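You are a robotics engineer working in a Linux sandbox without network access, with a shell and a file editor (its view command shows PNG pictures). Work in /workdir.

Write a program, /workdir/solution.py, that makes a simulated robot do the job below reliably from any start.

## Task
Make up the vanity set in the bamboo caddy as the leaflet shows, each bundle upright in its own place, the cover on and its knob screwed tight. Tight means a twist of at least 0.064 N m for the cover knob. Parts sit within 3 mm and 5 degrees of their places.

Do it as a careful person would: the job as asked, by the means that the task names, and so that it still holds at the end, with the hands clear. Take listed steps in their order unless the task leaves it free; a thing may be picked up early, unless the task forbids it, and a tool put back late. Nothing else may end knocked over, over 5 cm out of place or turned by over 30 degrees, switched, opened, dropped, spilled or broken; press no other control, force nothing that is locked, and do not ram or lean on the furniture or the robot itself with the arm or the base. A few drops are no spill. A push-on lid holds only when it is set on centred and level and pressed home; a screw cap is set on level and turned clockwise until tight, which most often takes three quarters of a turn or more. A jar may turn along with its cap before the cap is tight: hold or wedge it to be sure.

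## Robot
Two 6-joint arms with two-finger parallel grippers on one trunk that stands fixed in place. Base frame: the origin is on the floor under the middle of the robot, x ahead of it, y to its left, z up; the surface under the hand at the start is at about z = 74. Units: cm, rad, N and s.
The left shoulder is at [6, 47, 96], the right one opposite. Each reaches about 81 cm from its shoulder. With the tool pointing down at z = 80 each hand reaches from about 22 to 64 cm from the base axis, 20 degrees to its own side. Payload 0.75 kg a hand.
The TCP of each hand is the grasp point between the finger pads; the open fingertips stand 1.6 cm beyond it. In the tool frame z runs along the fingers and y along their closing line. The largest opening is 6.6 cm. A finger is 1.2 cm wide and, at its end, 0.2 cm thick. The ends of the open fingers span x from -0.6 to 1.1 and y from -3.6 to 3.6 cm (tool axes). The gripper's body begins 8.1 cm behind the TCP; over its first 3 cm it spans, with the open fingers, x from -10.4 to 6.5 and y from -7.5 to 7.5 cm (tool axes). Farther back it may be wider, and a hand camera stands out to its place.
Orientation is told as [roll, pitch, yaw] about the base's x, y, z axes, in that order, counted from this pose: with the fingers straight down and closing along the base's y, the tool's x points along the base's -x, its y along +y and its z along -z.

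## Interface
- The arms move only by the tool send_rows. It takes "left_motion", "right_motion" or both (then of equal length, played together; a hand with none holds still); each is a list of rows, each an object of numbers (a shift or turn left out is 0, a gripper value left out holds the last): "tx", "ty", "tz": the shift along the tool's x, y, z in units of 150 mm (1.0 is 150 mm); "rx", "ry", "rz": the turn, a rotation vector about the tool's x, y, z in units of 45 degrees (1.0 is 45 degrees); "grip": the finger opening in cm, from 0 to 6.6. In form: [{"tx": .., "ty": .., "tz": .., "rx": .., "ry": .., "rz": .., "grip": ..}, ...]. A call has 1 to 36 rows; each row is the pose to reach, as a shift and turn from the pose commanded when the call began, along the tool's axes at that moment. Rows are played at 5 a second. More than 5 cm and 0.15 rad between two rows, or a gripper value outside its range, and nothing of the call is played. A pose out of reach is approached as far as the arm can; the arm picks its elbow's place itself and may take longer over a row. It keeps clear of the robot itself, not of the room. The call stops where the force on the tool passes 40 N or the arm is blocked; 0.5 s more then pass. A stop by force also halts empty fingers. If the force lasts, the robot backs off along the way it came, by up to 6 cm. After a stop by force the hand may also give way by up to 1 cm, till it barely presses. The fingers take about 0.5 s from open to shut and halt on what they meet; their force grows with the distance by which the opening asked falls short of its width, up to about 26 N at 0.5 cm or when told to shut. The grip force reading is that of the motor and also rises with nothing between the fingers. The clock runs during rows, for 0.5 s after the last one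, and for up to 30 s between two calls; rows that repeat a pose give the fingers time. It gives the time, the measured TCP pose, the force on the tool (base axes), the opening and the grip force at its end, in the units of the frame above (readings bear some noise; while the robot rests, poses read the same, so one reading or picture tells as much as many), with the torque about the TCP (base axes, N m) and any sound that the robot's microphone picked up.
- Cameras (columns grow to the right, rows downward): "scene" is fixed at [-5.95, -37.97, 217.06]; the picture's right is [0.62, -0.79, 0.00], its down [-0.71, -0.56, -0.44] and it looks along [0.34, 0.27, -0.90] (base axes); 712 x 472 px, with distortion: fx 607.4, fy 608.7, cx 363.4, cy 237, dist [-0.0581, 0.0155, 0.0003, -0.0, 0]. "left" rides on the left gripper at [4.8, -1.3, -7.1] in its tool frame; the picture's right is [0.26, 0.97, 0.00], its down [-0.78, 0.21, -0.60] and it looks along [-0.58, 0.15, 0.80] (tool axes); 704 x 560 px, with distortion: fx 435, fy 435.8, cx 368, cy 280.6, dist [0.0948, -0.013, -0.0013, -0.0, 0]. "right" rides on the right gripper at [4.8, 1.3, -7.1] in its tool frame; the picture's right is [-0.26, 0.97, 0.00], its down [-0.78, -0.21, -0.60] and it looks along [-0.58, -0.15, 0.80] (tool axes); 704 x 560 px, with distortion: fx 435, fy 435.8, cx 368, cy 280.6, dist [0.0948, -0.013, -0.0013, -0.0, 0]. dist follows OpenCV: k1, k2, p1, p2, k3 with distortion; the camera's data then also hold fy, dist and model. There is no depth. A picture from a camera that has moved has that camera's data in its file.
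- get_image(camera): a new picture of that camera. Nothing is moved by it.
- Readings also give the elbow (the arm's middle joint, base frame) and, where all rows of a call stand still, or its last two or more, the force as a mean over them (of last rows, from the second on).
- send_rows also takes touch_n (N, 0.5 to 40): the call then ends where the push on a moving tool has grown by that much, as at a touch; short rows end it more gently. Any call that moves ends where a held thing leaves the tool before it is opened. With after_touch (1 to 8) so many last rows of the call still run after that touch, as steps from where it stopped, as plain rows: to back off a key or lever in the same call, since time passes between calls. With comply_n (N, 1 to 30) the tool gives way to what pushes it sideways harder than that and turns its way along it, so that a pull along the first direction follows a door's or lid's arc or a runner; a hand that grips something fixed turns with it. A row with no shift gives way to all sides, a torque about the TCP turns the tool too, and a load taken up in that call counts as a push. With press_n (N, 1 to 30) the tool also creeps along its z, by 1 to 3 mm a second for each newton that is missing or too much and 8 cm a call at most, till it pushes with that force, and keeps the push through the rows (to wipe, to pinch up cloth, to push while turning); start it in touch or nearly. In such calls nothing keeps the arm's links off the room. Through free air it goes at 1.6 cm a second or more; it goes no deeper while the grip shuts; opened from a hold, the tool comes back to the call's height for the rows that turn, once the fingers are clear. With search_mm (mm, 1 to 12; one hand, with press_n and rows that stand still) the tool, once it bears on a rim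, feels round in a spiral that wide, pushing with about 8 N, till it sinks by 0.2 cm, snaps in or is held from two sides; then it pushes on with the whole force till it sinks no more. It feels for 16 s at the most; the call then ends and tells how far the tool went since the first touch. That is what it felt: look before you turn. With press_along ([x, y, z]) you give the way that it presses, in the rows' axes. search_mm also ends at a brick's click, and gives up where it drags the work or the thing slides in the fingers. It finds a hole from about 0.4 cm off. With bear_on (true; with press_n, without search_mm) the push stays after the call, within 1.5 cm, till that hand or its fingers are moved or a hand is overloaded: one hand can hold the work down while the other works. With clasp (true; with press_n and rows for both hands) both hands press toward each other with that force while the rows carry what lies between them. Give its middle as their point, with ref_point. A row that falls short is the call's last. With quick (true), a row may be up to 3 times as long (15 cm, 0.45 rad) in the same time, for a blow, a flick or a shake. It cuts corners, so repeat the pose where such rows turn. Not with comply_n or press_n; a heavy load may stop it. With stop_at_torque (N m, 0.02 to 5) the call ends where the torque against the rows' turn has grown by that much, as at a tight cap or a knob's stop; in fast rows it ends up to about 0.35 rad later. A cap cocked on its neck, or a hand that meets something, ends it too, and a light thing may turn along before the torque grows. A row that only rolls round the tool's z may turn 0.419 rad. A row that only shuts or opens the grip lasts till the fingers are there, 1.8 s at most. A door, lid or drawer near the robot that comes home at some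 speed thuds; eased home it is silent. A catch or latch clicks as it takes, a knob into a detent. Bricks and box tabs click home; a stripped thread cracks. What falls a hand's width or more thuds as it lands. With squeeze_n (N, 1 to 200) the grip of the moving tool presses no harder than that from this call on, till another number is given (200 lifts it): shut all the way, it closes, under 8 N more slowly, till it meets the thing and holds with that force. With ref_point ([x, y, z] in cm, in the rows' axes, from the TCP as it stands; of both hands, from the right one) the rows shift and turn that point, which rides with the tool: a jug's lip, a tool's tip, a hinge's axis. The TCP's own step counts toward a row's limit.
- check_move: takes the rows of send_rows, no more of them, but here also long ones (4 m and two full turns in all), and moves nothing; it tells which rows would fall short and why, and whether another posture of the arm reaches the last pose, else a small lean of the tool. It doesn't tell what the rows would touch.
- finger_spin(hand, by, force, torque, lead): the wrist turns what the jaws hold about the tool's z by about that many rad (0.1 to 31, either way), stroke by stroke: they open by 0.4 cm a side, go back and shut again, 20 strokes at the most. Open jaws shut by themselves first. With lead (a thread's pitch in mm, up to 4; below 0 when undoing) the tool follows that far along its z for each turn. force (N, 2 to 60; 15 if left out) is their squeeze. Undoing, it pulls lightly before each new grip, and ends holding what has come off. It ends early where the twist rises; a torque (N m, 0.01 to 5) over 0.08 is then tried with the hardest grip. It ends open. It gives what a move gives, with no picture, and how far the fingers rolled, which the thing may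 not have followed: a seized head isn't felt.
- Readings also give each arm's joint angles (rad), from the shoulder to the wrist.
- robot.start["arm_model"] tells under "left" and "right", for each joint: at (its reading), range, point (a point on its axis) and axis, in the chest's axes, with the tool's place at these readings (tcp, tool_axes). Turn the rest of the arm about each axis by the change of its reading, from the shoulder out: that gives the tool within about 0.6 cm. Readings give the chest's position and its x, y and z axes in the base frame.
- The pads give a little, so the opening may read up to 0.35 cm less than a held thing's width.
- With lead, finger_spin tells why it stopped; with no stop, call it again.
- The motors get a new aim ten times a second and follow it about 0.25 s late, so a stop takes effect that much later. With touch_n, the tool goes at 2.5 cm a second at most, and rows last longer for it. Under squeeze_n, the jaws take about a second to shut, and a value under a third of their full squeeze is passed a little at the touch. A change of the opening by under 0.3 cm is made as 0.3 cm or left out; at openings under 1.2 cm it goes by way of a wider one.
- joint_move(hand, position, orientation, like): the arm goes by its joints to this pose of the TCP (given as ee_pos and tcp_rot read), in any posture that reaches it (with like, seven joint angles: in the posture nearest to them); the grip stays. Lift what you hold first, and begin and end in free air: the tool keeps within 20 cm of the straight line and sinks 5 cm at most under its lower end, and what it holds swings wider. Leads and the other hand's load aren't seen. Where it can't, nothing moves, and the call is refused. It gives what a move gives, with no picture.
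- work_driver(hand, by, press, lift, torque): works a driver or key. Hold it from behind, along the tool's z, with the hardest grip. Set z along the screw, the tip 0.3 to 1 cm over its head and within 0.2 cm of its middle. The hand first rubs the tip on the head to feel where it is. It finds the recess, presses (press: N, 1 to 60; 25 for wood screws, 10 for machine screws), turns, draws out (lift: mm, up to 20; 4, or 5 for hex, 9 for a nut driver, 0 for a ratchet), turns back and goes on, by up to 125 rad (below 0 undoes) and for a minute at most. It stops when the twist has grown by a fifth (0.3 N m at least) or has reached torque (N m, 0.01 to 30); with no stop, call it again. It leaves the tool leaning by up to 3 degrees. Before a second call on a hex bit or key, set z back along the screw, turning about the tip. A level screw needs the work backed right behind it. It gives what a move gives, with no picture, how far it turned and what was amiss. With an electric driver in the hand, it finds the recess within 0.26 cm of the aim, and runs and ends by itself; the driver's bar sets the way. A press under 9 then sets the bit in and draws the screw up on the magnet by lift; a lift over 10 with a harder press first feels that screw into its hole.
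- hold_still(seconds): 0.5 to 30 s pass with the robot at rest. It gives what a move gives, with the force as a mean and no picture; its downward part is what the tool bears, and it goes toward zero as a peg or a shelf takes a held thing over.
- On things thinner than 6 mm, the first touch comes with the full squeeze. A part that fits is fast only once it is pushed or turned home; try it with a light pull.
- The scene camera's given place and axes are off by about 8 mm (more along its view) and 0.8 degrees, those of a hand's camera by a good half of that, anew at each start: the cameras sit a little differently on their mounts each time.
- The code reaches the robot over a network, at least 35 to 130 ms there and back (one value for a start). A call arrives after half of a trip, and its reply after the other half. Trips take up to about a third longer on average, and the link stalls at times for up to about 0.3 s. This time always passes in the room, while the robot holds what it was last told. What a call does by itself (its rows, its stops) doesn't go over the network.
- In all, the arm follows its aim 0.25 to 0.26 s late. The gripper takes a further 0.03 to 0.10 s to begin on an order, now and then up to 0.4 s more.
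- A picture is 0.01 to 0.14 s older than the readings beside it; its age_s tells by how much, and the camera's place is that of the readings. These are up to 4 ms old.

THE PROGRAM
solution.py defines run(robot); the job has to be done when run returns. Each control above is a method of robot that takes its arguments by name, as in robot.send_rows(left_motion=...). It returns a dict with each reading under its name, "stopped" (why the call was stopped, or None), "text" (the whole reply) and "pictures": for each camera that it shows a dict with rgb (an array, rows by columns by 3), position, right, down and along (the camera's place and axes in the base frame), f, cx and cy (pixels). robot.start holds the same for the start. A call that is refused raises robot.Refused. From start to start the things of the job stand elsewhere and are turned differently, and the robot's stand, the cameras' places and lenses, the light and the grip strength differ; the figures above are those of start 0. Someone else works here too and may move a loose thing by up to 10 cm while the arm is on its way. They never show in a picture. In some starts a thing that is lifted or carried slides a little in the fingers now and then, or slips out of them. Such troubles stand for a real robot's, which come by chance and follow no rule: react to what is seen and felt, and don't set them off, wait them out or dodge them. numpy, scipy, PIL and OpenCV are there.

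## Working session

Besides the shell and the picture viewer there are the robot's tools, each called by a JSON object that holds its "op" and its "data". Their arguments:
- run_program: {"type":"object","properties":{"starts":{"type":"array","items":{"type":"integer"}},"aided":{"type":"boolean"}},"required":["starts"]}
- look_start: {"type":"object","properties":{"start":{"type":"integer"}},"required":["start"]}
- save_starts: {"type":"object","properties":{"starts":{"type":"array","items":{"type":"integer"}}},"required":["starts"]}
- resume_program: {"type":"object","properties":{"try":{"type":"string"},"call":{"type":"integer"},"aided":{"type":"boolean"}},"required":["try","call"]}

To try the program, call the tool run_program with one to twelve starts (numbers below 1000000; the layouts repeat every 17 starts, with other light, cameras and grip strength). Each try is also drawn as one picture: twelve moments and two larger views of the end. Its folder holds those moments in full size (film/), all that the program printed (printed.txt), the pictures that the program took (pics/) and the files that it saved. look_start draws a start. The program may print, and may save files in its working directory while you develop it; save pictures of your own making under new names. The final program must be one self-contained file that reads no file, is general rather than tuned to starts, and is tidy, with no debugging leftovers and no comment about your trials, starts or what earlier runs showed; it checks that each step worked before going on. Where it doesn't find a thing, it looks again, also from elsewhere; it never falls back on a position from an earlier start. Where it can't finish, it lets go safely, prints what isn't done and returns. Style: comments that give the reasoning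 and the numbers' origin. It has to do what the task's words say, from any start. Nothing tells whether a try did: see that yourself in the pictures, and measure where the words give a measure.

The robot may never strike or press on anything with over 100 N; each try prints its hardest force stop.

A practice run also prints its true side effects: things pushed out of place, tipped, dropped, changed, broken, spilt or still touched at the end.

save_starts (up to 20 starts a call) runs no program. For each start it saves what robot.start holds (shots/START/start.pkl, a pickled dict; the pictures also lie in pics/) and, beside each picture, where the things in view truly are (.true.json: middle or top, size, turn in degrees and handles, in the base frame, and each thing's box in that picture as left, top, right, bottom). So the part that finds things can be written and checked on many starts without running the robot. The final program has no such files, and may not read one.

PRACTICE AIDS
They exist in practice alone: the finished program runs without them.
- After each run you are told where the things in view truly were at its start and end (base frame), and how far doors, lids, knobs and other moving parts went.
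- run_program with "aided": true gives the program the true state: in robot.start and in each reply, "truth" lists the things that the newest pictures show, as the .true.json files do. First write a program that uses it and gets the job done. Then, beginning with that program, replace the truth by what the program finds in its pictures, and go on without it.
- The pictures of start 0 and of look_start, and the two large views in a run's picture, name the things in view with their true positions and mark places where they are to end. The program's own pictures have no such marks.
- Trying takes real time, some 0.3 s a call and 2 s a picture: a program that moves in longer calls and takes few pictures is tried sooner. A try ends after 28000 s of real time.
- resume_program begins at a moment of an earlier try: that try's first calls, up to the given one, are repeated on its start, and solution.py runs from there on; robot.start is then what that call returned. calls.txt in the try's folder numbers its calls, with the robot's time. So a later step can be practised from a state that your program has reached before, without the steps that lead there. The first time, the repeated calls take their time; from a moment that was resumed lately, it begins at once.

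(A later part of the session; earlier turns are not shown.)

```bash
cd /workdir; cat src/62_seek.py src/90_job.py src/25_things.py
```

```text
def rests_of(thing):
    """The ways in which a part rests on level ground, as poses over the point under its middle."""
    upright, lying = pose((0, 0, thing.half[2])), hinge(Y, np.pi / 2, (0, 0, thing.half[0] - 0.03))
    return {"divider": [lying], "bundle": [upright, lying], "cover": [upright],
            "knob": [upright, lying, hinge(Y, np.pi, (0, 0, thing.half[2]))]}[thing.kind]


def match(cell, thing, views, reach, grain):
    """Move a thing to where its edges fit best in several views at once, and tell how well (0 to 1).

    reach limits the shift and turn along the caddy's axes; grain is the pictures' blur in cm.
    """
    start, sights = thing.place, []
    for view in sorted(views, key=lambda view: length(view.camera[:3, 3] - start[:3, 3])):
        pixels = grain * view.picture.focal[0] / length(view.camera[:3, 3] - start[:3, 3])
        blur = 2 ** int(np.clip(round(np.log2(pixels)), 0, 3))
        edges = Edges(view.picture, view.camera, thing.shape, start, cell.scenery(thing) + view.hands, min(blur, 3), 90)
        if len(edges) >= 10 and len(sights) < 6:
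            sights.append((view, edges, blur))

    def places(rows):
        turns = rows[..., 3:] - thing.is_round * (rows[..., 3:] @ start[:3, 2:3]) * start[:3, 2]
        return pose(start[:3, 3] + rows[..., :3], turn(turns) @ start[:3, :3])

    def score(rows):
        tried = places(rows)
        return sum(len(edges) * edges.scores(view.picture, inverse(view.camera) @ tried, blur)
                   for view, edges, blur in sights) / (sum(len(edges) for _, edges, _ in sights) + 20)

    if not sights:
        return 0.0
    row, merit = climb(score, -np.array(reach), reach, 600, cell.rng, 120)
    thing.place = places(row)
    return merit


def levelled(thing, homes):
    """The resting pose that is nearest to a thing's pose: in one of its homes, or else on level ground."""
    place, options = thing.place, []
    for home in homes:
        if length(place[:3, 3] - home[:3, 3]) < 1:
            return pose((*place[:2, 3], home[2, 3]), home[:3, :3])
    for rest in rests_of(thing):
        # The part's own direction that points up; a round part may have rolled.
        up = unit(place[2, :3] * (1, 1, 0)) if thing.is_round and abs(rest[2, 2]) < 0.5 else rest[2, :3]
        for sign in SIDES if thing.kind in ("bundle", "divider") else (1,):
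            axes = swing(sign * place[:3, :3] @ up, UP) @ place[:3, :3]
            options.append((sign * place[2, :3] @ up, pose((*place[:2, 3], level_at(place[:3, 3]) + rest[2, 3]), axes)))
    return max(options, key=lambda option: option[0])[1]


def side_up(cell, cover, views):
    """The cover is as high as it is wide, so only its stud tells whether it has fallen on its side."""
    def merit(place):
        fits = [StudFit(view.picture, view.camera, place, cell.scenery(cover) + view.hands,
                        spread_of([0.15] * 3, [0.01] * 3)).support for view in views if view.arm]
        return sum(fits) / (np.count_nonzero(fits) + 1) + 0.1 * place[2, 2]

    return max(cover.place @ hinge(X, (0, np.pi / 2, -np.pi / 2)), key=merit)


def locate(cell, thing, views, middle=(0, 1), reach=(42, 27)):
    """Search views for a thing, first by its colours and then by its edges. Tells whether it is found."""
    low, high = np.subtract(middle, reach), np.add(middle, reach)
    scenery = cell.scenery(thing)
    hull = Hull(thing, [Cues(view, scenery, thing.shape) for view in views], (*low, TABLE_TOP + 0.2), (*high, 8.5))
    guesses = []
    for rest in rests_of(thing):
        spots = [np.full(2, np.inf)]

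        def score(rows):
            fresh = (length(rows[:, None, :2] - spots) > 3.5).all(1) & ((level_at(rows) > 0) == inside)
            return hull.score(level_poses(rows, level_at(rows)) @ rest) * fresh

        # The shade in the caddy passes for dark parts, so it gets one guess only.
        for inside in (False, False, False, True):
            row, merit = climb(score, (*low, 0), (*high, 2 * np.pi), 12000, cell.rng)
            spots.append(row[:2])
            guesses += [level_poses(row, level_at(row)) @ rest] * bool(merit > 0.1)
    homes = HOLDER_PLACES + [divider.goal for divider in cell.dividers] if thing.kind == "divider" else [thing.goal]
    taken = [t.place[:3, 3] for t in cell.things if t.place is not None and t is not thing and t.kind == thing.kind]
    # A part's edges score 0.3 to 0.6 where it is, and under 0.25 on other things.
    best, found = 0.27, None
    for number, thing.place in enumerate(guesses + homes):
        if number < len(guesses):
            match(cell, thing, views, (2, 2, 0, 0, 0, 0.4), 0.3)
        match(cell, thing, views, (0.4, 0.4, 0.4, 0.12, 0.12, 0.1), 0.15)
        merit = match(cell, thing, views, (0.15, 0.15, 0.15, 0.04, 0.04, 0.04), 0.05)
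        if merit > best and hull.score(thing.place) > 0.1 and all(length(thing.place[:3, 3] - t) > 1 for t in taken):
            best, found = merit, thing.place
    thing.place = found
    if found is not None:
        # It rests level, unless it fits clearly better leaning on something.
        thing.place = levelled(thing, homes)
        match(cell, thing, views, (0.5, 0.5, 0, 0, 0, 0.1), 0.15)
        if match(cell, thing, views, (0.15, 0.15, 0, 0, 0, 0.04), 0.05) < best * (0.8 if thing is cell.cover else 0.9):
            thing.place = found
        if thing is cell.cover and not in_caddy(thing.place):
            thing.place = side_up(cell, thing, views)
    return found is not None


def survey(cell):
    """Find the board and the leaflet, calibrate the arms while they look over the table, and find the parts."""
    for arm in cell.arms:
        arm.follow(np.linspace(arm.q, arm.park, 40))
    picture = cell.picture("scene")
    cell.base = inverse(find_board(picture, cell.rng))
    cell.scene_camera, cell.leaflet = cell.base @ picture.told_pose, None
    for arm in cell.arms:
        arm.model = Calibration(cell.base @ arm.shoulder, arm.mount())
    for thing in cell.things:
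        thing.lose()
    views = [overview(cell)]
    cell.scene_camera = views[0].camera
    cell.leaflet = find_leaflet(views[0], cell.rng)
    for arm in cell.arms:
        own = sweep(cell, arm)
        if sum(view.on_board for view in own) < 4:
            raise Trouble(f"the {arm.side} camera does not make out the board")
        seat_camera(cell, own)
        views += own
    for view in views[1:]:
        if cell.leaflet is None:
            cell.leaflet = find_leaflet(view, cell.rng)
    for thing in cell.dividers + cell.bundles + [cell.knob, cell.cover]:
        locate(cell, thing, views)
    cell.surveyed = True


def seek(cell, thing):
    """Find a part again: first around where it last was, then all over the table."""
    if thing.last is not None:
        spot = np.array([*thing.last[:2, 3], 2])
        arm = min(cell.arms, key=lambda arm: length(arm.model.shoulder[:3, 3] - spot))
        views = [overview(cell)]
        for distance in (34, 30, 28, 26):
            views += look_at(cell, arm, spot, distance, views, OPEN)
        if locate(cell, thing, views, spot[:2], (16, 16)):
            return
    if not locate(cell, thing, [overview(cell)] + [view for arm in cell.arms for view in sweep(cell, arm)]):
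        raise Trouble(f"the {thing.name} is not found")


def inspect(cell):
    """Before the cover goes on, measure from both sides where the bundles stand."""
    views = []
    for arm in sorted(cell.arms, key=lambda arm: arm is cell.lookout):
        cell.park(cell.other(arm))
        views += look_at(cell, arm, np.array([0, 0, 6]), 21, [], OPEN)
    for bundle in cell.bundles:
        if not (views and cell.fit(bundle, views, resting_spread(bundle.place, 0.15))):
            bundle.lose()
    cell.inspected = True


# ---------------------------------------------------------------------------
# The job.
# ---------------------------------------------------------------------------

def in_place(cell, thing):
    """Whether a part is done. The limits keep the measuring error within the 3 mm and 5 degrees allowed."""
    if thing.place is None or thing.holder:
        return False
    if thing is cell.knob:
        return cell.tight
    off = length(thing.place[:3, 3] - thing.goal[:3, 3])
    return off < (0.2 if thing.kind == "bundle" else 0.3) and abs(thing.place[2, 2]) > np.cos(0.06)


def next_move(cell, thing):
    """The part to move next, and how: the one that is due, or one that lies in its way."""
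    move = plan(cell, thing)
    if move is None or move.cost > 5 * STOP_COST:
        for other in cell.things:
            near = other.place is not None and length(other.place[:3, 3] - thing.place[:3, 3]) < 20
            if other is thing or not near or in_place(cell, other):
                continue
            freed = plan(cell, thing, without=other)
            if freed and (move is None or freed.cost + 2 * STOP_COST < move.cost):
                aside = plan(cell, other, away=thing.place[:3, 3])
                if aside:
                    return other, aside, thing.place[:3, 3]
    if move is None:
        thing.lose()
        raise Trouble(f"no arm can bring the {thing.name} to its place")
    return thing, move, None


def undone(cell):
    """The parts that are not in place, in the leaflet's order."""
    return [thing for thing in cell.things if not in_place(cell, thing)]


def shift_part(cell, thing):
    """Take a part, or one that is in its way, and put it in its place or at a stop on the way there."""
    thing, move, away = next_move(cell, thing)
    cell.inspected &= thing is cell.cover
    take(cell, thing, move)
    # It may sit in the hand otherwise than planned, so where it goes is chosen anew.
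    move = plan(cell, thing, away=away)
    if move is None:
        raise Trouble(f"the {thing.name} cannot be set down as it is held")
    put(cell, thing, move)


def advance(cell):
    """Do the next step, as it follows from what is known of the table."""
    due, lost = undone(cell)[0], [thing for thing in cell.things if thing.place is None]
    if not cell.surveyed:
        survey(cell)
    elif lost:
        seek(cell, lost[0])
    elif due is cell.cover and not cell.inspected:
        inspect(cell)
    elif due is cell.knob and on_stud(due, due.place):
        screw_knob(cell)
    else:
        shift_part(cell, due)


def free_hand(cell, arm):
    """Set down what a hand still holds, on a free spot or else where it is, and draw the hand back."""
    thing = arm.load
    if thing:
        with suppress(Trouble):
            feel(thing)
            move = plan(cell, thing, away=np.zeros(3), clearance=0)
            if move:
                return put(cell, thing, move)
    if arm.load:
        with suppress(Trouble):  # the touch ends it
            feel(thing)
            drop = carry(thing.now(), thing.skin())[:, 2].min() - TABLE_TOP
            arm.line(raised(arm.tool, -drop), 0.5, free=False, touch_n=6)
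        thing.lose()
    if arm.model and arm.tool[2, 3] < 14:
        with suppress(Trouble):
            arm.grip(min(arm.gap + 1.5, OPEN))
            arm.line(arm.tool @ pose((0, 0, -HOVER)), 1.0)


def recover(cell):
    cell.inspected = False
    for arm in cell.arms:
        free_hand(cell, arm)


def run(robot):
    cell, troubles = Cell(robot), []
    # The job takes 10 to 14 steps. It is given up when the same trouble keeps coming back.
    for _ in range(60):
        try:
            advance(cell)
        except Trouble as trouble:
            print(trouble)
            troubles.append(str(trouble))
            recover(cell)
        if not undone(cell) or any(troubles.count(trouble) > 5 for trouble in troubles):
            break
    for arm in sorted(cell.arms, key=lambda arm: arm is not cell.lookout):
        with suppress(Trouble):
            cell.park(arm)
    names = ", ".join(thing.name for thing in undone(cell))
    print(f"Not done: {names}." if names else "The vanity set is made up.")


# ---------------------------------------------------------------------------
# The kit and the hand. Sizes are measured in the hand cameras' pictures.
#
# All places are given in the caddy's frame: the origin is on the mat under the
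# caddy's middle, x runs along the caddy to the robot's right, y away from it.
# ---------------------------------------------------------------------------

TABLE_TOP = -0.9
MAT_HEIGHT = 74 - TABLE_TOP  # in the base frame
LEAFLET_HALF, LEAFLET_LEAN = np.array([21.0, 14.85, 0.1]), np.radians(60)  # an A3 card on a stand
BOARD_MIDDLE, BOARD_HALF = np.array([0.0, 1.0]), np.array([28.0, 15.0])
CADDY_FLOOR, CADDY_SHOULDER, CADDY_RIM = 0.6, 3.15, 3.98
SLOTS = (-2.5, 2.5)
THREAD, PITCH = 0.6, 0.1  # how far the knob sinks as it is screwed on, in all and in one turn
HOLDERS = ((15.0, 5.0), (21.0, 5.0))
HOLDER_FLOOR, HOLDER_RIM = 0.3, 1.49
HOLDER_PLACES = [pose((x, y, HOLDER_FLOOR + 3.3)) for x, y in HOLDERS]
SIDES = (-1, 1)


def board_shape():
    """The board with its mat, the two holders and the caddy in its corner blocks."""
    solids = [box((-28, 28), (-14, 16), (TABLE_TOP, -0.19), "beech"),
              box((-27.6, 27.6), (-13.6, 15.6), (-0.2, 0), "mat"),
              box((-7.4, 7.4), (-2.2, 2.2), (0, CADDY_FLOOR), "bamboo"),
              box((-2.5, 2.5), (-2.92, -2.9), (1.24, 2.66), "label")]
    lip = [(7.4, 2.2, CADDY_SHOULDER), (7.75, 2.54, CADDY_SHOULDER), (7.75, 2.54, 3.76),
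           (7.58, 2.38, CADDY_RIM), (7.4, 2.2, CADDY_RIM)]
    flare = [(0.24, 3.6), (0.55, 3.6), (0.41, CADDY_RIM), (0.57, CADDY_RIM)]
    for a in SIDES:
        solids += [box((-8.1, 8.1), (a * 2.2, a * 2.9), (0, CADDY_SHOULDER), "bamboo"),
                   box((a * 7.4, a * 8.1), (-2.2, 2.2), (0, CADDY_SHOULDER), "bamboo"),
                   Solid([(b * x, a * y, z) for b in SIDES for x, y, z in lip], "bamboo"),
                   Solid([(a * x, b * y, z) for b in SIDES for x, y, z in lip], "bamboo")]
        for x, y in HOLDERS:
            solids += [box((x + a * 0.4, x + a * 1.1), (y - 2.8, y + 2.8), (0, HOLDER_RIM), "block"),
                       box((x - 0.4, x + 0.4), (y + a * 2.37, y + a * 2.8), (0, HOLDER_RIM), "block")]
        for b in SIDES:
            solids += [box((a * 8.18, a * 8.76), (b * 1.58, b * 3.56), (0, 0.93), "block"),
                       box((a * 6.77, a * 8.18), (b * 2.98, b * 3.56), (0, 0.93), "block")]
            for x in SLOTS:
                rib = (a * 1.8, a * 2.2)
                solids += [box((x + b * 0.24, x + b * 0.55), rib, (CADDY_FLOOR, 3.6), "bamboo"),
                           Solid([(x + b * u, y, z) for y in rib for u, z in flare], "bamboo")]
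    return Shape(solids)


BOARD = board_shape()
TABLE = Shape([box((-150, 150), (-150, 150), (-5, TABLE_TOP), "table", traced=False)])
LIMB = Shape([box((-4, 4), (-4, 4), (-4, 34), "robot", traced=False)])
LEAFLET = Shape([box(*np.outer(LEAFLET_HALF, SIDES), "paper")], 0.15)


def swab_shape(band, sticks, tips):
    solids = [lathe([(1.79, -1.34), (1.79, 1.34)], band)]
    for a in SIDES:
        solids += [lathe([(1.77, a * 1.34), (1.77, a * 2.5)], sticks),
                   lathe([(1.79, a * 2.5), (1.79, a * 3.4), (1.65, a * 3.68)], tips)]
    return Shape(solids, roughness=0.09)


def pad_shape():
    return Shape([lathe([(1.87, -1.23), (1.87, 1.23)], "blue")]
                 + [lathe([(1.86, a * 1.23), (1.86, a * 3.42)], "white") for a in SIDES])


def knob_shape():
    return Shape([lathe([(0.9, -1.3), (0.9, -0.76)], "walnut", 16),
                  lathe([(0.6, -0.76), (0.6, -0.5)], "walnut", 16),
                  lathe([(0.6, -0.5), (1.38, -0.16), (1.38, 0.94), (1.09, 1.27)], "walnut")], 0.12)


STUD_WIDTH = 0.58
STUD = lathe([(STUD_WIDTH / 2, 2.9), (STUD_WIDTH / 2, 3.9)], "steel", 12)
STUD.edges = []  # it mirrors light and dark, so it is sought as a patch


def cover_shape():
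    """Thin sheets just inside the rounded edges. The lower rim drowns in its own shadow."""
    sheets = [box((-8.05, 8.05), (-2.85, 2.85), (2.85, 2.87), "clear")]
    for a in SIDES:
        sheets += [box((-8.05, 8.05), (a * 2.84, a * 2.85), (-2.7, 2.85), "clear"),
                   box((a * 8.04, a * 8.05), (-2.84, 2.84), (-2.7, 2.85), "clear")]
    # Each edge is traced once: the top's outline, and the corners of the long walls.
    sheets[0].edges = [e for e in sheets[0].edges if sheets[0].points[list(e[:2]), 2].min() > 2.86]
    for wall in sheets[1::2]:
        wall.edges = [e for e in wall.edges if np.ptp(wall.points[list(e[:2]), 2]) and abs(wall.points[e[0], 1]) > 2.845]
    for wall in sheets[2::2]:
        wall.edges = []
    return Shape(sheets + [STUD])


def finger_corners(side, gap, back, grown=0.0):
    """A finger's cross-sections at its tip and back (cm) behind it; it tapers evenly."""
    tip = np.array([(0.875, 0), (-0.175, 0), (0.875, 0.03), (-0.175, 0.03)])
    taper = np.array([(0.1, 0.094), (-0.346, 0.094), (0.182, 0.486), (-0.34, 0.486)])
    outward = grown * np.array([(1, -1), (-1, -1), (1, 1), (-1, 1)])
    return np.array([(x, side * (gap / 2 + y), 1.6 - depth + grown)
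                     for depth in (0, back) for x, y in tip + depth * taper + outward])


def finger_shape(gap):
    """The last 3.6 cm of the fingers, whose outlines tell where the camera sits."""
    fingers = [Solid(finger_corners(side, gap, 3.6), "robot") for side in SIDES]
    for finger in fingers:
        finger.edges = [edge for edge in finger.edges if min(edge[:2]) < 4]  # they go on at the back
    return Shape(fingers, 0.1)


@lru_cache(maxsize=8)
def hand_shape(gap):
    """The hand as something that hides things, a little larger than it is."""
    solids = [box((-3.5, 3.2), (-7, 7), (-13, -8.1), "robot", traced=False),
              box((-10.4, -3), (-2.5, 2.5), (-14, -8.1), "robot", traced=False),
              box((-3.2, 3.2), (-3.2, 3.2), (-23, -13), "robot", traced=False)]
    for side in SIDES:
        solids += [Solid(finger_corners(side, gap, 7.2, 0.06), "robot", traced=False),
                   box((-2.9, 1.9), (side * (gap / 2 + 0.5), side * (gap / 2 + 4.4)), (-8.1, -4.5),
                       "robot", traced=False)]
    return Shape(solids)
```

```bash
cd /workdir; cat src/70_plan.py src/50_room.py src/10_geometry.py
```

```text
# ---------------------------------------------------------------------------
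# Choosing an arm and a grasp that serve both where a part is and where it goes.
# ---------------------------------------------------------------------------

# tool is its pose in the part's frame, and pad the point of the tool that bears on the part.
Grasp = namedtuple("Grasp", "tool pad width opening cost")
Move = namedtuple("Move", "arm grasp start end final cost")
STOP_COST = 2.0  # of setting a part down on the way: as much as two grasps that lean by 45 degrees
HOVER = 7.5      # cm before a grasp, from where the camera sees the whole part


def grasps_of(thing):
    """Grasps by the part's upper end, its +z. The fingers close along its y; the hand may lean about that line."""
    top, leans = thing.half[2], [0, 10, 20, 30, 38, 45, 52, 60]
    # Each hold: the height on the part, the point of the tool, leans, width, opening, cost.
    holds = {
        "divider": [(top - 1.8, PAD, leans, 4.3, 5.8, 0), (top - 1.2, PAD, leans, 4.3, 5.8, 0.4),
                    (top - 1.8, CORNER, [38, 45, 52, 60, 75, 90], 4.3, 5.6, 1.5)],
        "bundle": [(top - 2.0, PAD, leans, 3.7, 5.6, 0), (top - 1.2, PAD, leans, 3.7, 5.6, 0.5),
                   (0, PAD, [75, 90], 3.7, 5.6, 0.3), (0, TIP, [60, 75, 90], 3.7, 5.2, 1.0)],
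        "cover": [(top - 2.0, PAD, leans, 5.8, OPEN, 0), (top - 1.2, PAD, leans, 5.8, OPEN, 0.5)],
        "knob": [(0.4, PAD, leans, 2.75, 4.6, 0), (0.4, TIP, range(0, 181, 15), 2.75, 4.6, 0.6)],
    }[thing.kind]
    spins = [0] * len(holds)
    if thing.kind == "cover":
        # Its walls fix the hand's heading. Its stud does not, so by that it is reached farther out.
        spins += list(np.arange(12) * np.pi / 12)
        holds += [(top + 0.68, TIP, [20, 35, 50], STUD_WIDTH, 3.0, 1.0)] * 12
    grasps = [Grasp(hinge(Z, spin) @ hinge(Y, np.radians(lean), (0, 0, height)) @ pose(axes=FINGERS_DOWN)
                    @ hinge(Z, roll) @ pose(-pad), pad, *rest)
              for spin, (height, pad, leans, *rest) in zip(spins, holds) for lean in leans for roll in (0, np.pi)]
    itself, balls = Blocks([(pose((0, 0, 50)), thing.half, thing.is_round)]), hand_balls(3, 0)
    return [g for g in grasps if itself.distance(carry(raised(g.tool, 50), balls[:, :3]), balls[:, 3]).min() > 0.3]


def by_stud(grasp):
    return grasp.width == STUD_WIDTH


def spins_of(thing):
    """The turns about its own axis that leave a part as it is."""
    return hinge(Z, np.arange(0, 2 * np.pi, np.pi / 12 if thing.is_round else np.pi))


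def relabels_of(thing):
    """All turns that leave a part as it is; bundles and dividers are alike at both ends."""
    spins = spins_of(thing)
    return np.vstack([spins, hinge(Y, np.pi) @ spins]) if thing.kind in ("bundle", "divider") else spins


def ramp(value, free, costly):
    """0 up to free, 1 at costly, and growing by the square."""
    return np.maximum((value - free) / (costly - free), 0) ** 2


def cramp(q):
    """What speaks against postures: near its ends and its singular poses the arm aims badly."""
    return np.where(within_range(q), 0, np.inf) + (
        ramp(q[..., 2], 1.1, 0.72) + ramp(q[..., 4], 0.6, 0.33)
        + ramp(np.abs(q[..., 3]), 1.2, 2.0) + ramp(np.abs(q[..., 5]), 2.2, 2.9))


def strain(arm, tools, rise):
    """What speaks against tool poses and those rise cm above them; infinite out of reach."""
    lean, slant = np.arccos(np.clip(-tools[..., 2, 2], -1, 1)), np.abs(tools[..., 2, 1])
    cost, fair = np.full(lean.shape, np.inf), (lean < 1.15) & (slant < 0.55)
    tools = tools[fair]
    cost[fair] = (ramp(lean[fair], 0, 0.8) + ramp(slant[fair], 0, 0.3)
                  + ramp((tools @ arm.model.mount)[..., 2, 2], -0.5, 0.1)  # the camera should see the board
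                  + sum(cramp(arm.model.angles(raised(tools, height))) for height in (0, rise)) / 2)
    return cost


def crowding(cell, arm, tool, grasp, blocks, rise):
    """What speaks against the hand's way in and out; infinite where it would touch."""
    ways = ((grasp.opening, [tool @ pose((0, 0, -back)) for back in (0, 1.5, 3, 5, HOVER)]),
            (grasp.width, [raised(tool, height) for height in (0, rise / 2, rise)]))
    fingers = bulk = np.inf
    for gap, tools in ways:
        path = arm.model.angles(np.array(tools))
        if not within_range(path, 0.1).all():
            return np.inf
        fingers, bulk = np.minimum((fingers, bulk), np.min(cell.room(arm, path, blocks, gap, alone=True), 1))
    return np.inf if fingers < 0.15 or bulk < 0.7 else ramp(fingers, 0.9, 0.3) + ramp(bulk, 2.5, 1.0)


def rise_at(thing, place):
    """How far a part goes straight up or down there: in the caddy it must clear what stands in it."""
    if not in_caddy(place):
        return 3.0
    return {"divider": 4.8, "bundle": 8.5, "cover": 6.3, "knob": 2.5}[thing.kind]


def in_caddy(place):
    return abs(place[0, 3]) < 8 and abs(place[1, 3]) < 3


class Site:
    """A place of a part under its labels, with what each arm and grasp cost there.

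    Crowding is slow to work out, so it is added only where a plan relies on it.
    """

    def __init__(self, cell, thing, places, grasps, blocks):
        self.cell, self.places, self.grasps, self.blocks = cell, places, grasps, blocks
        self.rise = rise_at(thing, places[0])
        tools = places[:, None] @ np.array([grasp.tool for grasp in grasps])
        self.costs = np.stack([strain(arm, tools, self.rise) for arm in cell.arms], 1)
        self.exact = np.isinf(self.costs)

    def firm(self, arm, grasp):
        """Make the least cost of an arm and a grasp exact; gives the part's pose for it."""
        costs, exact = self.costs[:, arm, grasp], self.exact[:, arm, grasp]
        while not exact[label := costs.argmin()]:
            tool = self.places[label] @ self.grasps[grasp].tool
            costs[label] += crowding(self.cell, self.cell.arms[arm], tool, self.grasps[grasp], self.blocks, self.rise)
            exact[label] = True
        return self.places[label]


def free_spots(cell, thing):
    """Poses in which a part can be set down on the way: on the mat, or a divider in a holder."""
    others = [t.place[:3, 3] for t in cell.things if t is not thing and t.place is not None]
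    if thing.kind == "divider":
        return [home for home in HOLDER_PLACES if all(length(home[:3, 3] - other) > 2 for other in others)]
    blocks, spots = cell.blocks(thing, mat=False), []
    for rest in rests_of(thing)[:2]:
        yaws = [0] if thing.is_round and rest[2, 2] > 0.5 else np.arange(0, 2 * np.pi, np.pi / 6)
        for row in product(range(-24, 25, 6), (-10, -7.5, -3, 2, 7.5, 11), yaws[:12 if thing.kind == "knob" else 6]):
            place = level_poses(np.array(row), 0) @ rest
            rim = carry(place, thing.skin()) * (1, 1, 0) + (0, 0, 0.8)
            if (np.abs(rim[:, :2] - BOARD_MIDDLE) < BOARD_HALF - 1).all() and blocks.distance(rim).min() > 1.6:
                spots.append(place)
    return spots


def stud_risk(cell, thing, move):
    """What speaks against carrying the cover by its stud. A small slide ends that hold: the way should be short and low."""
    start, end = (raised(place, height) @ move.grasp.tool
                  for place, height in ((move.start, 0 if thing.holder else 3), (move.end, 2.5)))
    path = cell.first_clear(move.arm, glides(move.arm, start, end), 0.7, thing, inverse(move.grasp.tool),
                            gap=STUD_WIDTH, alone=True)
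    return 4 * STOP_COST if path is None else 0.05 * strides(path).sum()


def cheapest(first, stops, tolls, goal, grasp_costs, count):
    """The cheapest chain of so many stops: its cost, and [(arm, grasp, where to)] with -1 for the goal."""
    carrying, trail = first + grasp_costs, []
    for _ in range(count):
        arriving = (carrying + stops).reshape(len(stops), -1)
        leaving = (arriving.min(1) + tolls)[:, None, None] + stops
        trail.append((arriving.argmin(1), leaving.argmin(0).ravel()))
        carrying = leaving.min(0) + grasp_costs
    total = carrying + goal
    legs = [(total.argmin(), -1)]
    for arrivals, origins in reversed(trail):
        stop = origins[legs[0][0]]
        legs.insert(0, (arrivals[stop], stop))
    return total.min(), [(*divmod(choice, len(grasp_costs)), stop) for choice, stop in legs]


def plan(cell, thing, without=None, away=None, clearance=18):
    """The first move of the cheapest way to a part's goal, from where it lies or as it is held; or None.

    without is another part to leave out of account. With away, the way leads
    over a spot that is clearance cm from that point.
    """
    grasps, blocks, labels = thing.grasps, cell.blocks(thing, without), relabels_of(thing)
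    if thing.holder:
        grasps = [thing.grasp._replace(tool=inverse(thing.held))] + grasps
    grasp_costs = np.array([grasp.cost for grasp in grasps])
    goal = Site(cell, thing, thing.goal @ spins_of(thing), grasps, blocks)
    goal.costs[..., [by_stud(grasp) for grasp in grasps]] = np.inf  # too loose a hold to press with
    start = Site(cell, thing, thing.now() @ labels, grasps, blocks)
    if thing.holder:
        start.costs[:], start.exact[:] = np.inf, True
        start.costs[0, cell.arms.index(thing.holder), 0] = 0
    best, stops, least, tolls, fined = None, [], None, None, set()
    for count in range(away is not None, 3):
        if best and best.cost < count * STOP_COST + 0.5:
            break
        if count and not stops:
            stops = [Site(cell, thing, spot @ labels, grasps, blocks) for spot in free_spots(cell, thing)
                     if away is None or length(spot[:3, 3] - away) >= clearance]
            if not stops:
                break
            least = np.array([stop.costs.min(0) for stop in stops])
            # Short ways are better, and a lying part may roll.
            tolls = np.array([STOP_COST + 0.01 * length(stop.places[0, :3, 3] - thing.now()[:3, 3])
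                              + 0.5 * (stop.places[0, 2, 2] < 0.5) for stop in stops])
        while True:
            cost, legs = cheapest(start.costs.min(0), least, tolls, goal.costs.min(0), grasp_costs, count)
            if cost >= (best.cost if best else np.inf):
                break
            sites = [start] + [stops[stop] for *_, stop in legs[:-1]] + [goal]
            before = sum(site.exact.sum() for site in sites)
            ends = [[site.firm(arm, grasp) for site in sites[i:i + 2]] for i, (arm, grasp, _) in enumerate(legs)]
            arm, grasp, _ = legs[0]
            move = Move(cell.arms[arm], grasps[grasp], *ends[0], count == 0, cost)
            if sum(site.exact.sum() for site in sites) == before:
                if legs[0] in fined or not by_stud(move.grasp):
                    best = move
                    break
                fined.add(legs[0])
                sites[1].costs[:, arm, grasp] += stud_risk(cell, thing, move)
            for *_, stop in legs[:-1]:
                least[stop] = stops[stop].costs.min(0)
    return best


# ---------------------------------------------------------------------------
# Keeping clear: the arm as balls, all else as boxes and cylinders.
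# ---------------------------------------------------------------------------

class Blocks:
    """Obstacles, each a (pose, half sizes, round) triple."""

    def __init__(self, blocks):
        self.blocks = [(inverse(place).astype(np.float32), np.array(half, np.float32), is_round,
                        place[2, 3] + np.abs(place[2, :3]) @ half) for place, half, is_round in blocks]

    def distance(self, points, radii=0.0):
        """The gap (cm) from each ball to the nearest block or the table; 4 at most."""
        points = np.asarray(points, np.float32)
        radii = np.broadcast_to(radii, points.shape[:-1])
        low = points[..., 2] - radii
        gap = np.minimum(low - TABLE_TOP, 4.0)
        for back, half, is_round, top in self.blocks:
            near = low < top + 4
            out = np.abs(carry(back, points[near]))
            if is_round:
                out[:, 0], out[:, 1] = length(out[:, :2]), -9
            out -= half
            gap[near] = np.minimum(gap[near], length(np.maximum(out, 0)) + np.minimum(out.max(1), 0) - radii[near])
        return gap


def block(xs, ys, zs):
    low, high = np.array([xs, ys, zs], float).T
    return pose((low + high) / 2), np.abs(high - low) / 2, False


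MAT_BLOCK = block((-28, 28), (-14, 16), (-2, 0))
ANYWHERE = block((-50, 50), (-25, 30), (-2, 7.5))  # where a part may stand that is not found
BACK_OF_TABLE = block((-50, 50), (26, 60), (-2, 26))  # likewise for the leaflet
TRUNK_BLOCK = block((-40, 17.5), (-65, 65), (0, 83.8))  # in the base frame, as check_move outlines it
FIXED_BLOCKS = ([block((-8.1, 8.1), (a * 2.2, a * 2.9), (0, CADDY_RIM)) for a in SIDES]
                + [block((a * 7.4, a * 8.1), (-2.9, 2.9), (0, CADDY_RIM)) for a in SIDES]
                + [block((a * 6.7, a * 8.8), (-3.6, 3.6), (0, 0.95)) for a in SIDES]
                + [block((-8, 8), (-2.8, 2.8), (0, CADDY_FLOOR))]
                + [block((x - 1.1, x + 1.1), (y - 2.8, y + 2.8), (0, HOLDER_RIM)) for x, y in HOLDERS])


@lru_cache(maxsize=None)
def finger_points(gap):
    """Points on the fingers, closer together than a divider is thick plus twice the margin."""
    points = []
    for side in SIDES:
        tip, back = finger_corners(side, gap, 7.2).reshape(2, 4, 3)
        points += [ring for share in np.linspace(0, 1, 11) ** 1.3 for corners in [tip + share * (back - tip)]
                   for ring in (corners, (corners + corners[[1, 3, 0, 2]]) / 2)]
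    return np.vstack(points)


def hand_balls(gap, sign):
    """Rows of (x, y, z, radius) in the tool's frame: carriages, rail, bracket, camera, motor."""
    return np.array([(x, a * (gap / 2 + 2.6), -6.6, 1.7) for a in SIDES for x in (-1.3, 0.4)]
                    + [(x, y, -10.3, 2.4) for y in (-4.8, -1.6, 1.6, 4.8) for x in (-1.3, 1.0)]
                    + [(-5, 0, -11.2, 2.6), (-8, 0, -10.6, 2.8), (5.0, 1.3 * sign, -8.0, 1.8),
                       (0, 0, -14.5, 3.6), (0, 0, -19.5, 3.8)])


def arm_balls(arm, q, gap):
    """Centres and radii of the balls of an arm, without its fingers, at one or many postures."""
    frames = arm.model.frames(q)
    hand = hand_balls(gap, arm.sign)
    forearm = [(0, 0, z) for z in np.linspace(0, 25, 6)]
    upper = [(0, 0, z) for z in np.linspace(0, 30, 6)]
    centres = [carry(frames[..., 5, :, :], hand[:, :3]), carry(frames[..., 2, :, :], forearm),
               carry(frames[..., 1, :, :], upper)]
    return np.concatenate(centres, -2), np.r_[hand[:, 3], [4.0] * 6, [5.0] * 6]


def arches(start, end):
    """Joint paths between two postures, from low to high."""
    for height in (0, 0.05, 0.1, 0.16, 0.24, 0.35, 0.5):
        for arch in height * np.array([(0, -1, 0, 0, 0, 0), (0, -1.6, 1.1, 0, 0.5, 0)])[:1 + (height > 0)]:
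            corners = [start, start + arch, end + arch, end]
            yield np.vstack([np.linspace(a, b, int(np.abs(b - a) @ [40, 40, 30, 15, 15, 8]) + 2)
                             for a, b in zip(corners, corners[1:])])


def glides(arm, start, end):
    """Joint paths between two tool poses that stay low: straight, or around an end of the caddy."""
    for x, spin in [(0, 0), *product((20.5 * arm.sign, -20.5 * arm.sign), (0, 0.5, -0.5))]:
        tools = between(start, end, (0, 1 / 3, 2 / 3, 1, 1))
        if x:
            tools[1:3] = hinge(Z, spin, [(x, y, 0) for y in tools[::4, 1, 3]]) @ pose(axes=tools[1:3, :3, :3])
            tools[1:4, 2, 3] = end[2, 3] + 1.2  # over the knob
        path = np.vstack([arm.straight(b, a) for a, b in zip(tools, tools[1:])])
        if within_range(path, 0.05).all() and np.abs(np.diff(path, axis=0)).max() < 0.5:
            yield path
from collections import namedtuple
from contextlib import suppress
from copy import copy
from functools import lru_cache
from itertools import permutations, product

import cv2
import numpy as np
from scipy.spatial import ConvexHull
from scipy.spatial.transform import Rotation


class Trouble(Exception):
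    """A step did not go as planned; the job goes on from what is then seen."""


class Jam(Trouble):
    """A held part did not go in; it is lifted and tried again."""


# ---------------------------------------------------------------------------
# Poses. A pose is a 4x4 matrix; a twist is (shift in cm, rotation vector).
# ---------------------------------------------------------------------------

X, Y, Z = range(3)
UP = np.array([0.0, 0.0, 1.0])


def unit(v):
    v = np.asarray(v, float)
    return v / np.maximum(np.linalg.norm(v, axis=-1, keepdims=True), 1e-12)


def length(v):
    return np.linalg.norm(v, axis=-1)


def turn(vector):
    vector = np.array(vector, float)
    return cv2.Rodrigues(vector)[0] if vector.ndim == 1 else Rotation.from_rotvec(vector).as_matrix()


def turn_of(matrix):
    return Rotation.from_matrix(matrix).as_rotvec()


def swing(start, end):
    """The smallest rotation that takes one direction to another."""
    start, end = unit(start), unit(end)
    return turn(unit(np.cross(start, end)) * np.arccos(np.clip(start @ end, -1, 1)))


def pose(position=(0, 0, 0), axes=np.eye(3)):
    position, axes = np.asarray(position, float), np.asarray(axes, float)
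    result = np.zeros(np.broadcast_shapes(position.shape[:-1], axes.shape[:-2]) + (4, 4))
    result[..., :3, :3], result[..., :3, 3], result[..., 3, 3] = axes, position, 1
    return result


def hinge(axis, angle, position=(0, 0, 0)):
    """The pose at a position that is turned about x, y or z; many angles give many poses."""
    angle = np.asarray(angle, float)
    a, b = (axis + 1) % 3, (axis + 2) % 3
    axes = np.zeros(angle.shape + (3, 3))
    axes[..., axis, axis] = 1
    axes[..., a, a] = axes[..., b, b] = np.cos(angle)
    axes[..., b, a], axes[..., a, b] = np.sin(angle), -np.sin(angle)
    return pose(position, axes)


def inverse(a):
    back = np.swapaxes(a[..., :3, :3], -1, -2)
    return pose(-(back @ a[..., :3, 3:])[..., 0], back)


def carry(a, points):
    """Points given in the frame a, in the frame around it; many poses give many sets."""
    shift = a[:3, 3] if a.ndim == 2 else a[..., None, :3, 3]
    return np.asarray(points) @ np.swapaxes(a[..., :3, :3], -1, -2) + shift


def nudge(a, twist):
    """The pose a, shifted and turned along its own axes."""
    return a @ pose(twist[..., :3], turn(twist[..., 3:]))


def twist_between(a, b):
    """The twist for which nudge(a, twist) is b."""
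    step = inverse(a) @ b
    return np.concatenate([step[..., :3, 3], turn_of(step[..., :3, :3])], -1)


def adjoint(a):
    """The matrix that takes a twist along the axes of a to the frame around it."""
    axes = a[..., :3, :3]
    result = np.zeros(a.shape[:-2] + (6, 6))
    result[..., :3, :3] = result[..., 3:, 3:] = axes
    result[..., :3, 3:] = np.cross(a[..., :3, 3:], axes, axis=-2)
    return result


def shifted(a, shift):
    """The pose a, shifted along the axes around it."""
    return pose(a[..., :3, 3] + shift, a[..., :3, :3])


def raised(a, height):
    return shifted(a, height * UP)


def between(a, b, shares):
    """Poses on the straight way from a to b."""
    return nudge(a, np.outer(shares, twist_between(a, b)))


def spread_of(*deviations):
    """A covariance from standard deviations."""
    return np.diag(np.hstack(deviations) ** 2)
```

```bash
cd /workdir; cat dev/hooks.py dev/trace.py dev/aid.py dev/build.py dev/lg.sh dev/f2.sh dev/ed.py
```

```text
import glob
def source(hooked=True):
    s=''.join(open(f).read() for f in sorted(glob.glob('/workdir/src/*.py')))
    for a,b in [("        self.support, self.count, self.merit = good.mean()","        self.good, self.found = good, edges; self.support, self.count, self.merit = good.mean()"),
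                ("        best = max(sightings, key","        self.all_fits = sightings; best = self.last_fit = max(sightings, key"),
                ("\n    thing.place = found\n","\n    thing.place, thing.merit = found, best\n"),
                ("    seen = cell.fit(knob","    cell.turns=sum(turns); seen = cell.fit(knob")]*hooked:
        assert s.count(a)==1,a
        s=s.replace(a,b)
    return s
RESUME=None; MAXREC=3; SCREW=True; R=[0]
def traced():
    G=globals(); k=[0]; fit0=Cell.fit; send0=Arm.send; print0=print
    def fit(c,t,vs,spread):
        P=t.now(); H=t.held; ok=fit0(c,t,vs,spread); f=c.last_fit; k[0]+=1; nm=f'v{k[0]:03d}'; c.shots=[]
        for i,v in enumerate(vs): overlay(v,[v.board,f.fits[i]],nm+'ab'[i]); keep(c,v,nm); c.shots[-1]['things'][t.name]=P; c.shots[-1].update(H=H,prior=spread,name=t.name)
        pickle.dump(c.shots,open(nm+'.pk','wb'))
        log(f'{nm} #{c.robot.n} {t.name[:5]} {"ok" if ok else "MISS"}{c.all_fits.index(f)}',*[f'B{v.board.support:.1f} T{g.count}/{g.support:.2f}' for v,g in zip(vs,f.fits)],*['S%.2f'%s for s in f.studs],f'd{length(f.twist[:3]):.2f}/{57*length(f.twist[3:]):.0f} {show(t.now())} |',true_of(c,t) if c.robot.truth else '')
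        return ok
    def send(a,commands,*b,**kw):
        try: send0(a,commands,*b,**kw)
        finally:
            r=a.reply; log(f"     #{a.robot.n} {a.side[0]} n{len(commands)} q2 {a.q[2]:.2f} lag{((a.q-a.command)*1000).round().astype(int)} F{np.array(r[a.side+'_force']).round()} M{r[a.side+'_wrist_torque'][2]} gap {a.gap:.2f}",'' if not a.model else show(a.load.now()) if a.load else carry(a.tool,PAD),r['stopped'] or '')
    Cell.fit=fit; Arm.send=send
    def wrap(name,after=None):
        f=G[name]
        def g(c,*a,**kw):
            t=a[0] if a and isinstance(a[0],Thing) else None
            if name=='recover':
                R[0]+=1
                if R[0]>MAXREC: raise KeyboardInterrupt
            if name=='advance' and c.surveyed: save(c,f'at{c.robot.n}')
            if name=='screw_knob' and not SCREW: raise KeyboardInterrupt
            log('==',name,t.name if t else '',f'#{c.robot.n} t{c.robot.last["time"]:.0f}'); r=f(c,*a,**kw)
            if after: log('  ->',after(c,t,r,*a))
            return r
        G[name]=g
    def desc(c,t,m,*a):
        if m is None: return 'NONE'
        return f'{m.arm.side} {m.cost:.1f} w{m.grasp.width} '+' '.join(f"{np.degrees(np.arccos(-P[2,2])):.0f}{'u' if P[2,0]>0 else 'd'}" for P in (m.start@m.grasp.tool,m.end@m.grasp.tool))+(' goal' if m.final else ' stop '+show(m.end))
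    def loc(c,t,r,_,views,*a):
        if not r or t.last is not None or t is c.cover:
            c.shots=[]; [keep(c,v,'seek') for v in views]; pickle.dump(c.shots,open(f'seek{c.robot.n}.pk','wb')); c.shots=[]
        return f'{t.merit:.2f} '+(show(t.place) if r else 'LOST')
    for n in ('advance','take','put','seen_at_rest','recover','seek','insert_divider','insert_bundle','seat_cover','start_knob','set_down','inspect'): wrap(n)
    wrap('plan',desc); wrap('locate',loc); wrap('screw_knob',lambda c,*a:f'turns {c.turns:.2f}')
    wrap('best_stroke',lambda c,t,r:f'{r[0].side} lean {np.degrees(np.arccos(-r[1].tool[2,2])):.0f} span {np.degrees(r[3]-r[2]):.0f}')
    def say(*a): log('!!',*a); print0(*a)
    G['print']=say
run0=run
def run(robot):
    global Cell
    traced(); t0=time.time(); Cell0=Cell; spy=Spy(robot)
    c=load(spy,RESUME) if RESUME else Cell(spy); c.shots=[]; Cell=lambda r:c
    T=robot.start.get('truth')
    if T and not RESUME: cad=[t for t in T if 'caddy' in t['name']][0]; c.tbase=inverse(hinge(Z,np.radians(cad['yaw']),[*cad['centre'][:2],74.9]))
    try: run0(spy)
    except KeyboardInterrupt: print("ABORT")
    print(f'calls {spy.n} robot {spy.last["time"]:.0f}s real {time.time()-t0:.0f}s cpu {time.process_time():.0f}',{k:round(v) for k,v in spy.T.items()})
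import pickle, time
np.set_printoptions(linewidth=200,suppress=True,precision=2)
NAMES={'pink bundle':'pink','pad stack':'blue','black bundle':'black','cover':'clear','knob':'knob'}
def overlay(view,fits,name,s=1):
    pic=view.picture; im=(255*(pic.rgb/255.)**.8).astype(np.uint8)
    for f in fits:
        if f is None or not f.count: continue
        for p,g in zip((f.found.pixels+.5)*pic.focal/f.picture.focal-.5,f.good):
            x,y=np.round(p).astype(int); im[y:y+2,x:x+2]=(0,255,0) if g else (255,0,0)
    cv2.imwrite(name+'.jpg',im[...,::-1])
def keep(c,view,tag):
    c.shots.append(dict(tag=tag,side=view.arm and view.arm.side,rgb=view.picture.rgb.astype(np.uint8),lens=(view.picture.focal,view.picture.centre,view.picture.dist),camera=view.camera,spread=view.spread,
       tools=[h[1] for h in view.hands],gaps=[a.gap for a in c.arms],leaflet=c.leaflet,held={t.name:t.holder and t.held for t in c.things},qs=[a.q for a in c.arms],mount=view.arm and view.arm.model.mount,things={t.name:t.now() for t in c.things}))
class Spy:
    """Wraps the robot: counts calls, keeps the last truth."""
    def __init__(s,robot,n=0): s.r=robot; s.T={}; s.n=n; s.start=robot.start; s.Refused=robot.Refused; s.truth=robot.start.get('truth'); s.last=robot.start
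    def __getattr__(s,k):
        f=getattr(s.r,k)
        def g(**kw):
            t0=time.time(); o=f(**kw); s.T[k]=s.T.get(k,0)+time.time()-t0; s.n+=1; s.last=o if 'time' in o else s.last
            if k=='get_image': s.truth=o.get('truth')
            else:
                for w in ('sound','heard','thud','click','crack'):
                    if w in o.get('text',''): log('   SOUND',[l for l in o['text'].splitlines() if w in l]); break
            return o
        return g
def save(c,name):
    d=dict(n=c.robot.n,base=c.base,tbase=getattr(c,'tbase',c.base),leaflet=c.leaflet,scene=c.scene_camera,arms=[dict(model=dict(a.model.__dict__),fr=dict(a.friction.__dict__),command=a.command) for a in c.arms],
        things=[dict(place=t.place,last=t.last,grasp=t.grasp and tuple(t.grasp),held=t.held,holder=t.holder and c.arms.index(t.holder)) for t in c.things])
    pickle.dump(d,open(name+'.ck','wb'))
def load(robot,path):
    d=pickle.load(open('/workdir/runs/'+path+'.ck','rb')); robot.n=d['n']; c=Cell(robot); c.base=d['base']; c.tbase=d.get('tbase',c.base); c.leaflet=d['leaflet']; c.scene_camera=d.get('scene'); c.surveyed=True; c.shots=[]
    for a,e in zip(c.arms,d['arms']):
        a.model=Calibration(np.eye(4),np.eye(4)); a.model.__dict__.update(e['model']); a.friction.__dict__.update(e['fr'] if e['fr']['state'].ndim==1 else {}); a.command=e['command']
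    for t,e in zip(c.things,d['things']):
        t.place,t.last,t.held,t.grasp=e['place'],e.get('last'),e['held'],e.get('grasp') and Grasp(*e['grasp']); t.holder=None if e['holder'] is None else c.arms[e['holder']]
        if t.holder: t.holder.load=t
    return c
def show(P):
    return f"{P[:3,3]} tilt({np.degrees(P[0,2]*np.sign(P[2,2])):.1f},{np.degrees(P[1,2]*np.sign(P[2,2])):.1f}) yaw {(np.degrees(np.arctan2(P[1,1],P[0,1])))%180-90:.1f}"
def true_of(c,t):
    T=[u for u in (c.robot.truth or []) if NAMES.get(t.name,'divider') in u['name']]
    if not T: return 'no truth'
    u=min(T,key=lambda u:length(carry(c.tbase,u['centre'])-t.now()[:3,3]))
    return f"true {carry(c.tbase,u['centre'])-(0,0,.5*(t is c.cover))} tilt {u['tilt']} yaw {u['yaw']+np.degrees(np.arctan2(c.tbase[1,0],c.tbase[0,0])):.0f}"
LOG=[None]
def log(*a):
    if LOG[0] is None: LOG[0]=open('log.txt','w')
    LOG[0].write(' '.join(map(str,a))+'\n'); LOG[0].flush()
import sys,glob
from hooks import source
s=source(len(sys.argv)>1)
for f in sys.argv[1:]: s+='\n\n'+open(f).read()
compile(s,'solution.py','exec'); open('/workdir/solution.py','w').write(s); print(len(s.splitlines()),'lines')
#!/bin/bash
# brief log of a run
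grep -v '^     #' /workdir/runs/$1/log.txt | grep -v '== \(advance\|plan\|put\|locate\)' | sed 's/ \+/ /g; s/\[ /[/g; s/ \]/]/g'
#!/bin/bash
# f2.sh MODE from to : two fake runs side by side
export OMP_NUM_THREADS=1 OPENBLAS_NUM_THREADS=1; cd /workdir
python3 dev/fake.py $1 $(seq $2 2 $3) > /tmp/a.txt 2>&1 & python3 dev/fake.py $1 $(seq $(($2+1)) 2 $3) > /tmp/b.txt 2>&1; wait; cat /tmp/a.txt /tmp/b.txt
def sub(f,a,b):
    f='/workdir/src/'+f if '/' not in f else f
    s=open(f).read(); assert s.count(a)==1,(f,s.count(a),a); open(f,'w').write(s.replace(a,b))
def cut(f,a,b,new=''):
    f='/workdir/src/'+f if '/' not in f else f
    s=open(f).read(); i=s.index(a); j=s.index(b,i) if b else len(s); open(f,'w').write(s[:i]+new+s[j:])
```

```bash
cd /workdir; ls runs/032_start52 | grep -v '^v' | tr '\n' ' '; echo; sed -n '375,470p' runs/032_start52/calls.txt | cut -c1-200 | head -60
```

```text
at130.ck at174.ck at199.ck at240.ck at290.ck at296.ck at319.ck at34.ck at353.ck at380.ck at95.ck calls.txt film film.png log.txt pics printed.txt seek34.pk solution.py 
375 704.4 s get_image
376 705.5 s send_rows
377 706.9 s send_rows
378 710.1 s send_rows
379 710.2 s get_image
380 710.4 s get_image
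381 715.5 s send_rows
382 722.1 s send_rows
383 722.1 s get_image
384 724.5 s send_rows
385 724.6 s get_image
386 726.6 s send_rows
387 729.0 s send_rows
388 730.2 s send_rows
389 731.3 s send_rows
390 733.5 s send_rows
391 734.5 s send_rows
392 740.5 s send_rows
393 741.3 s send_rows
394 742.5 s send_rows
395 747.1 s send_rows
396 748.7 s send_rows
397 749.6 s send_rows
398 754.4 s send_rows
399 755.2 s send_rows
400 756.6 s send_rows
401 761.2 s send_rows
402 762.4 s send_rows
403 764.1 s send_rows
404 765.1 s send_rows
405 769.9 s send_rows
406 770.7 s send_rows
407 772.1 s send_rows
408 776.6 s send_rows
409 778.4 s send_rows
410 779.4 s send_rows
411 785.0 s send_rows
412 785.8 s send_rows
413 787.2 s send_rows
414 791.7 s send_rows
415 793.3 s send_rows
416 794.3 s send_rows
417 799.1 s send_rows
418 799.9 s send_rows
419 801.2 s send_rows
420 805.8 s send_rows
421 807.4 s send_rows
422 808.4 s send_rows
423 814.8 s send_rows
424 815.5 s send_rows
425 816.9 s send_rows
426 821.5 s send_rows
427 823.1 s send_rows
428 824.1 s send_rows
429 828.9 s send_rows
430 829.6 s send_rows
431 831.0 s send_rows
432 835.6 s send_rows
433 837.2 s send_rows
434 838.1 s send_rows
```

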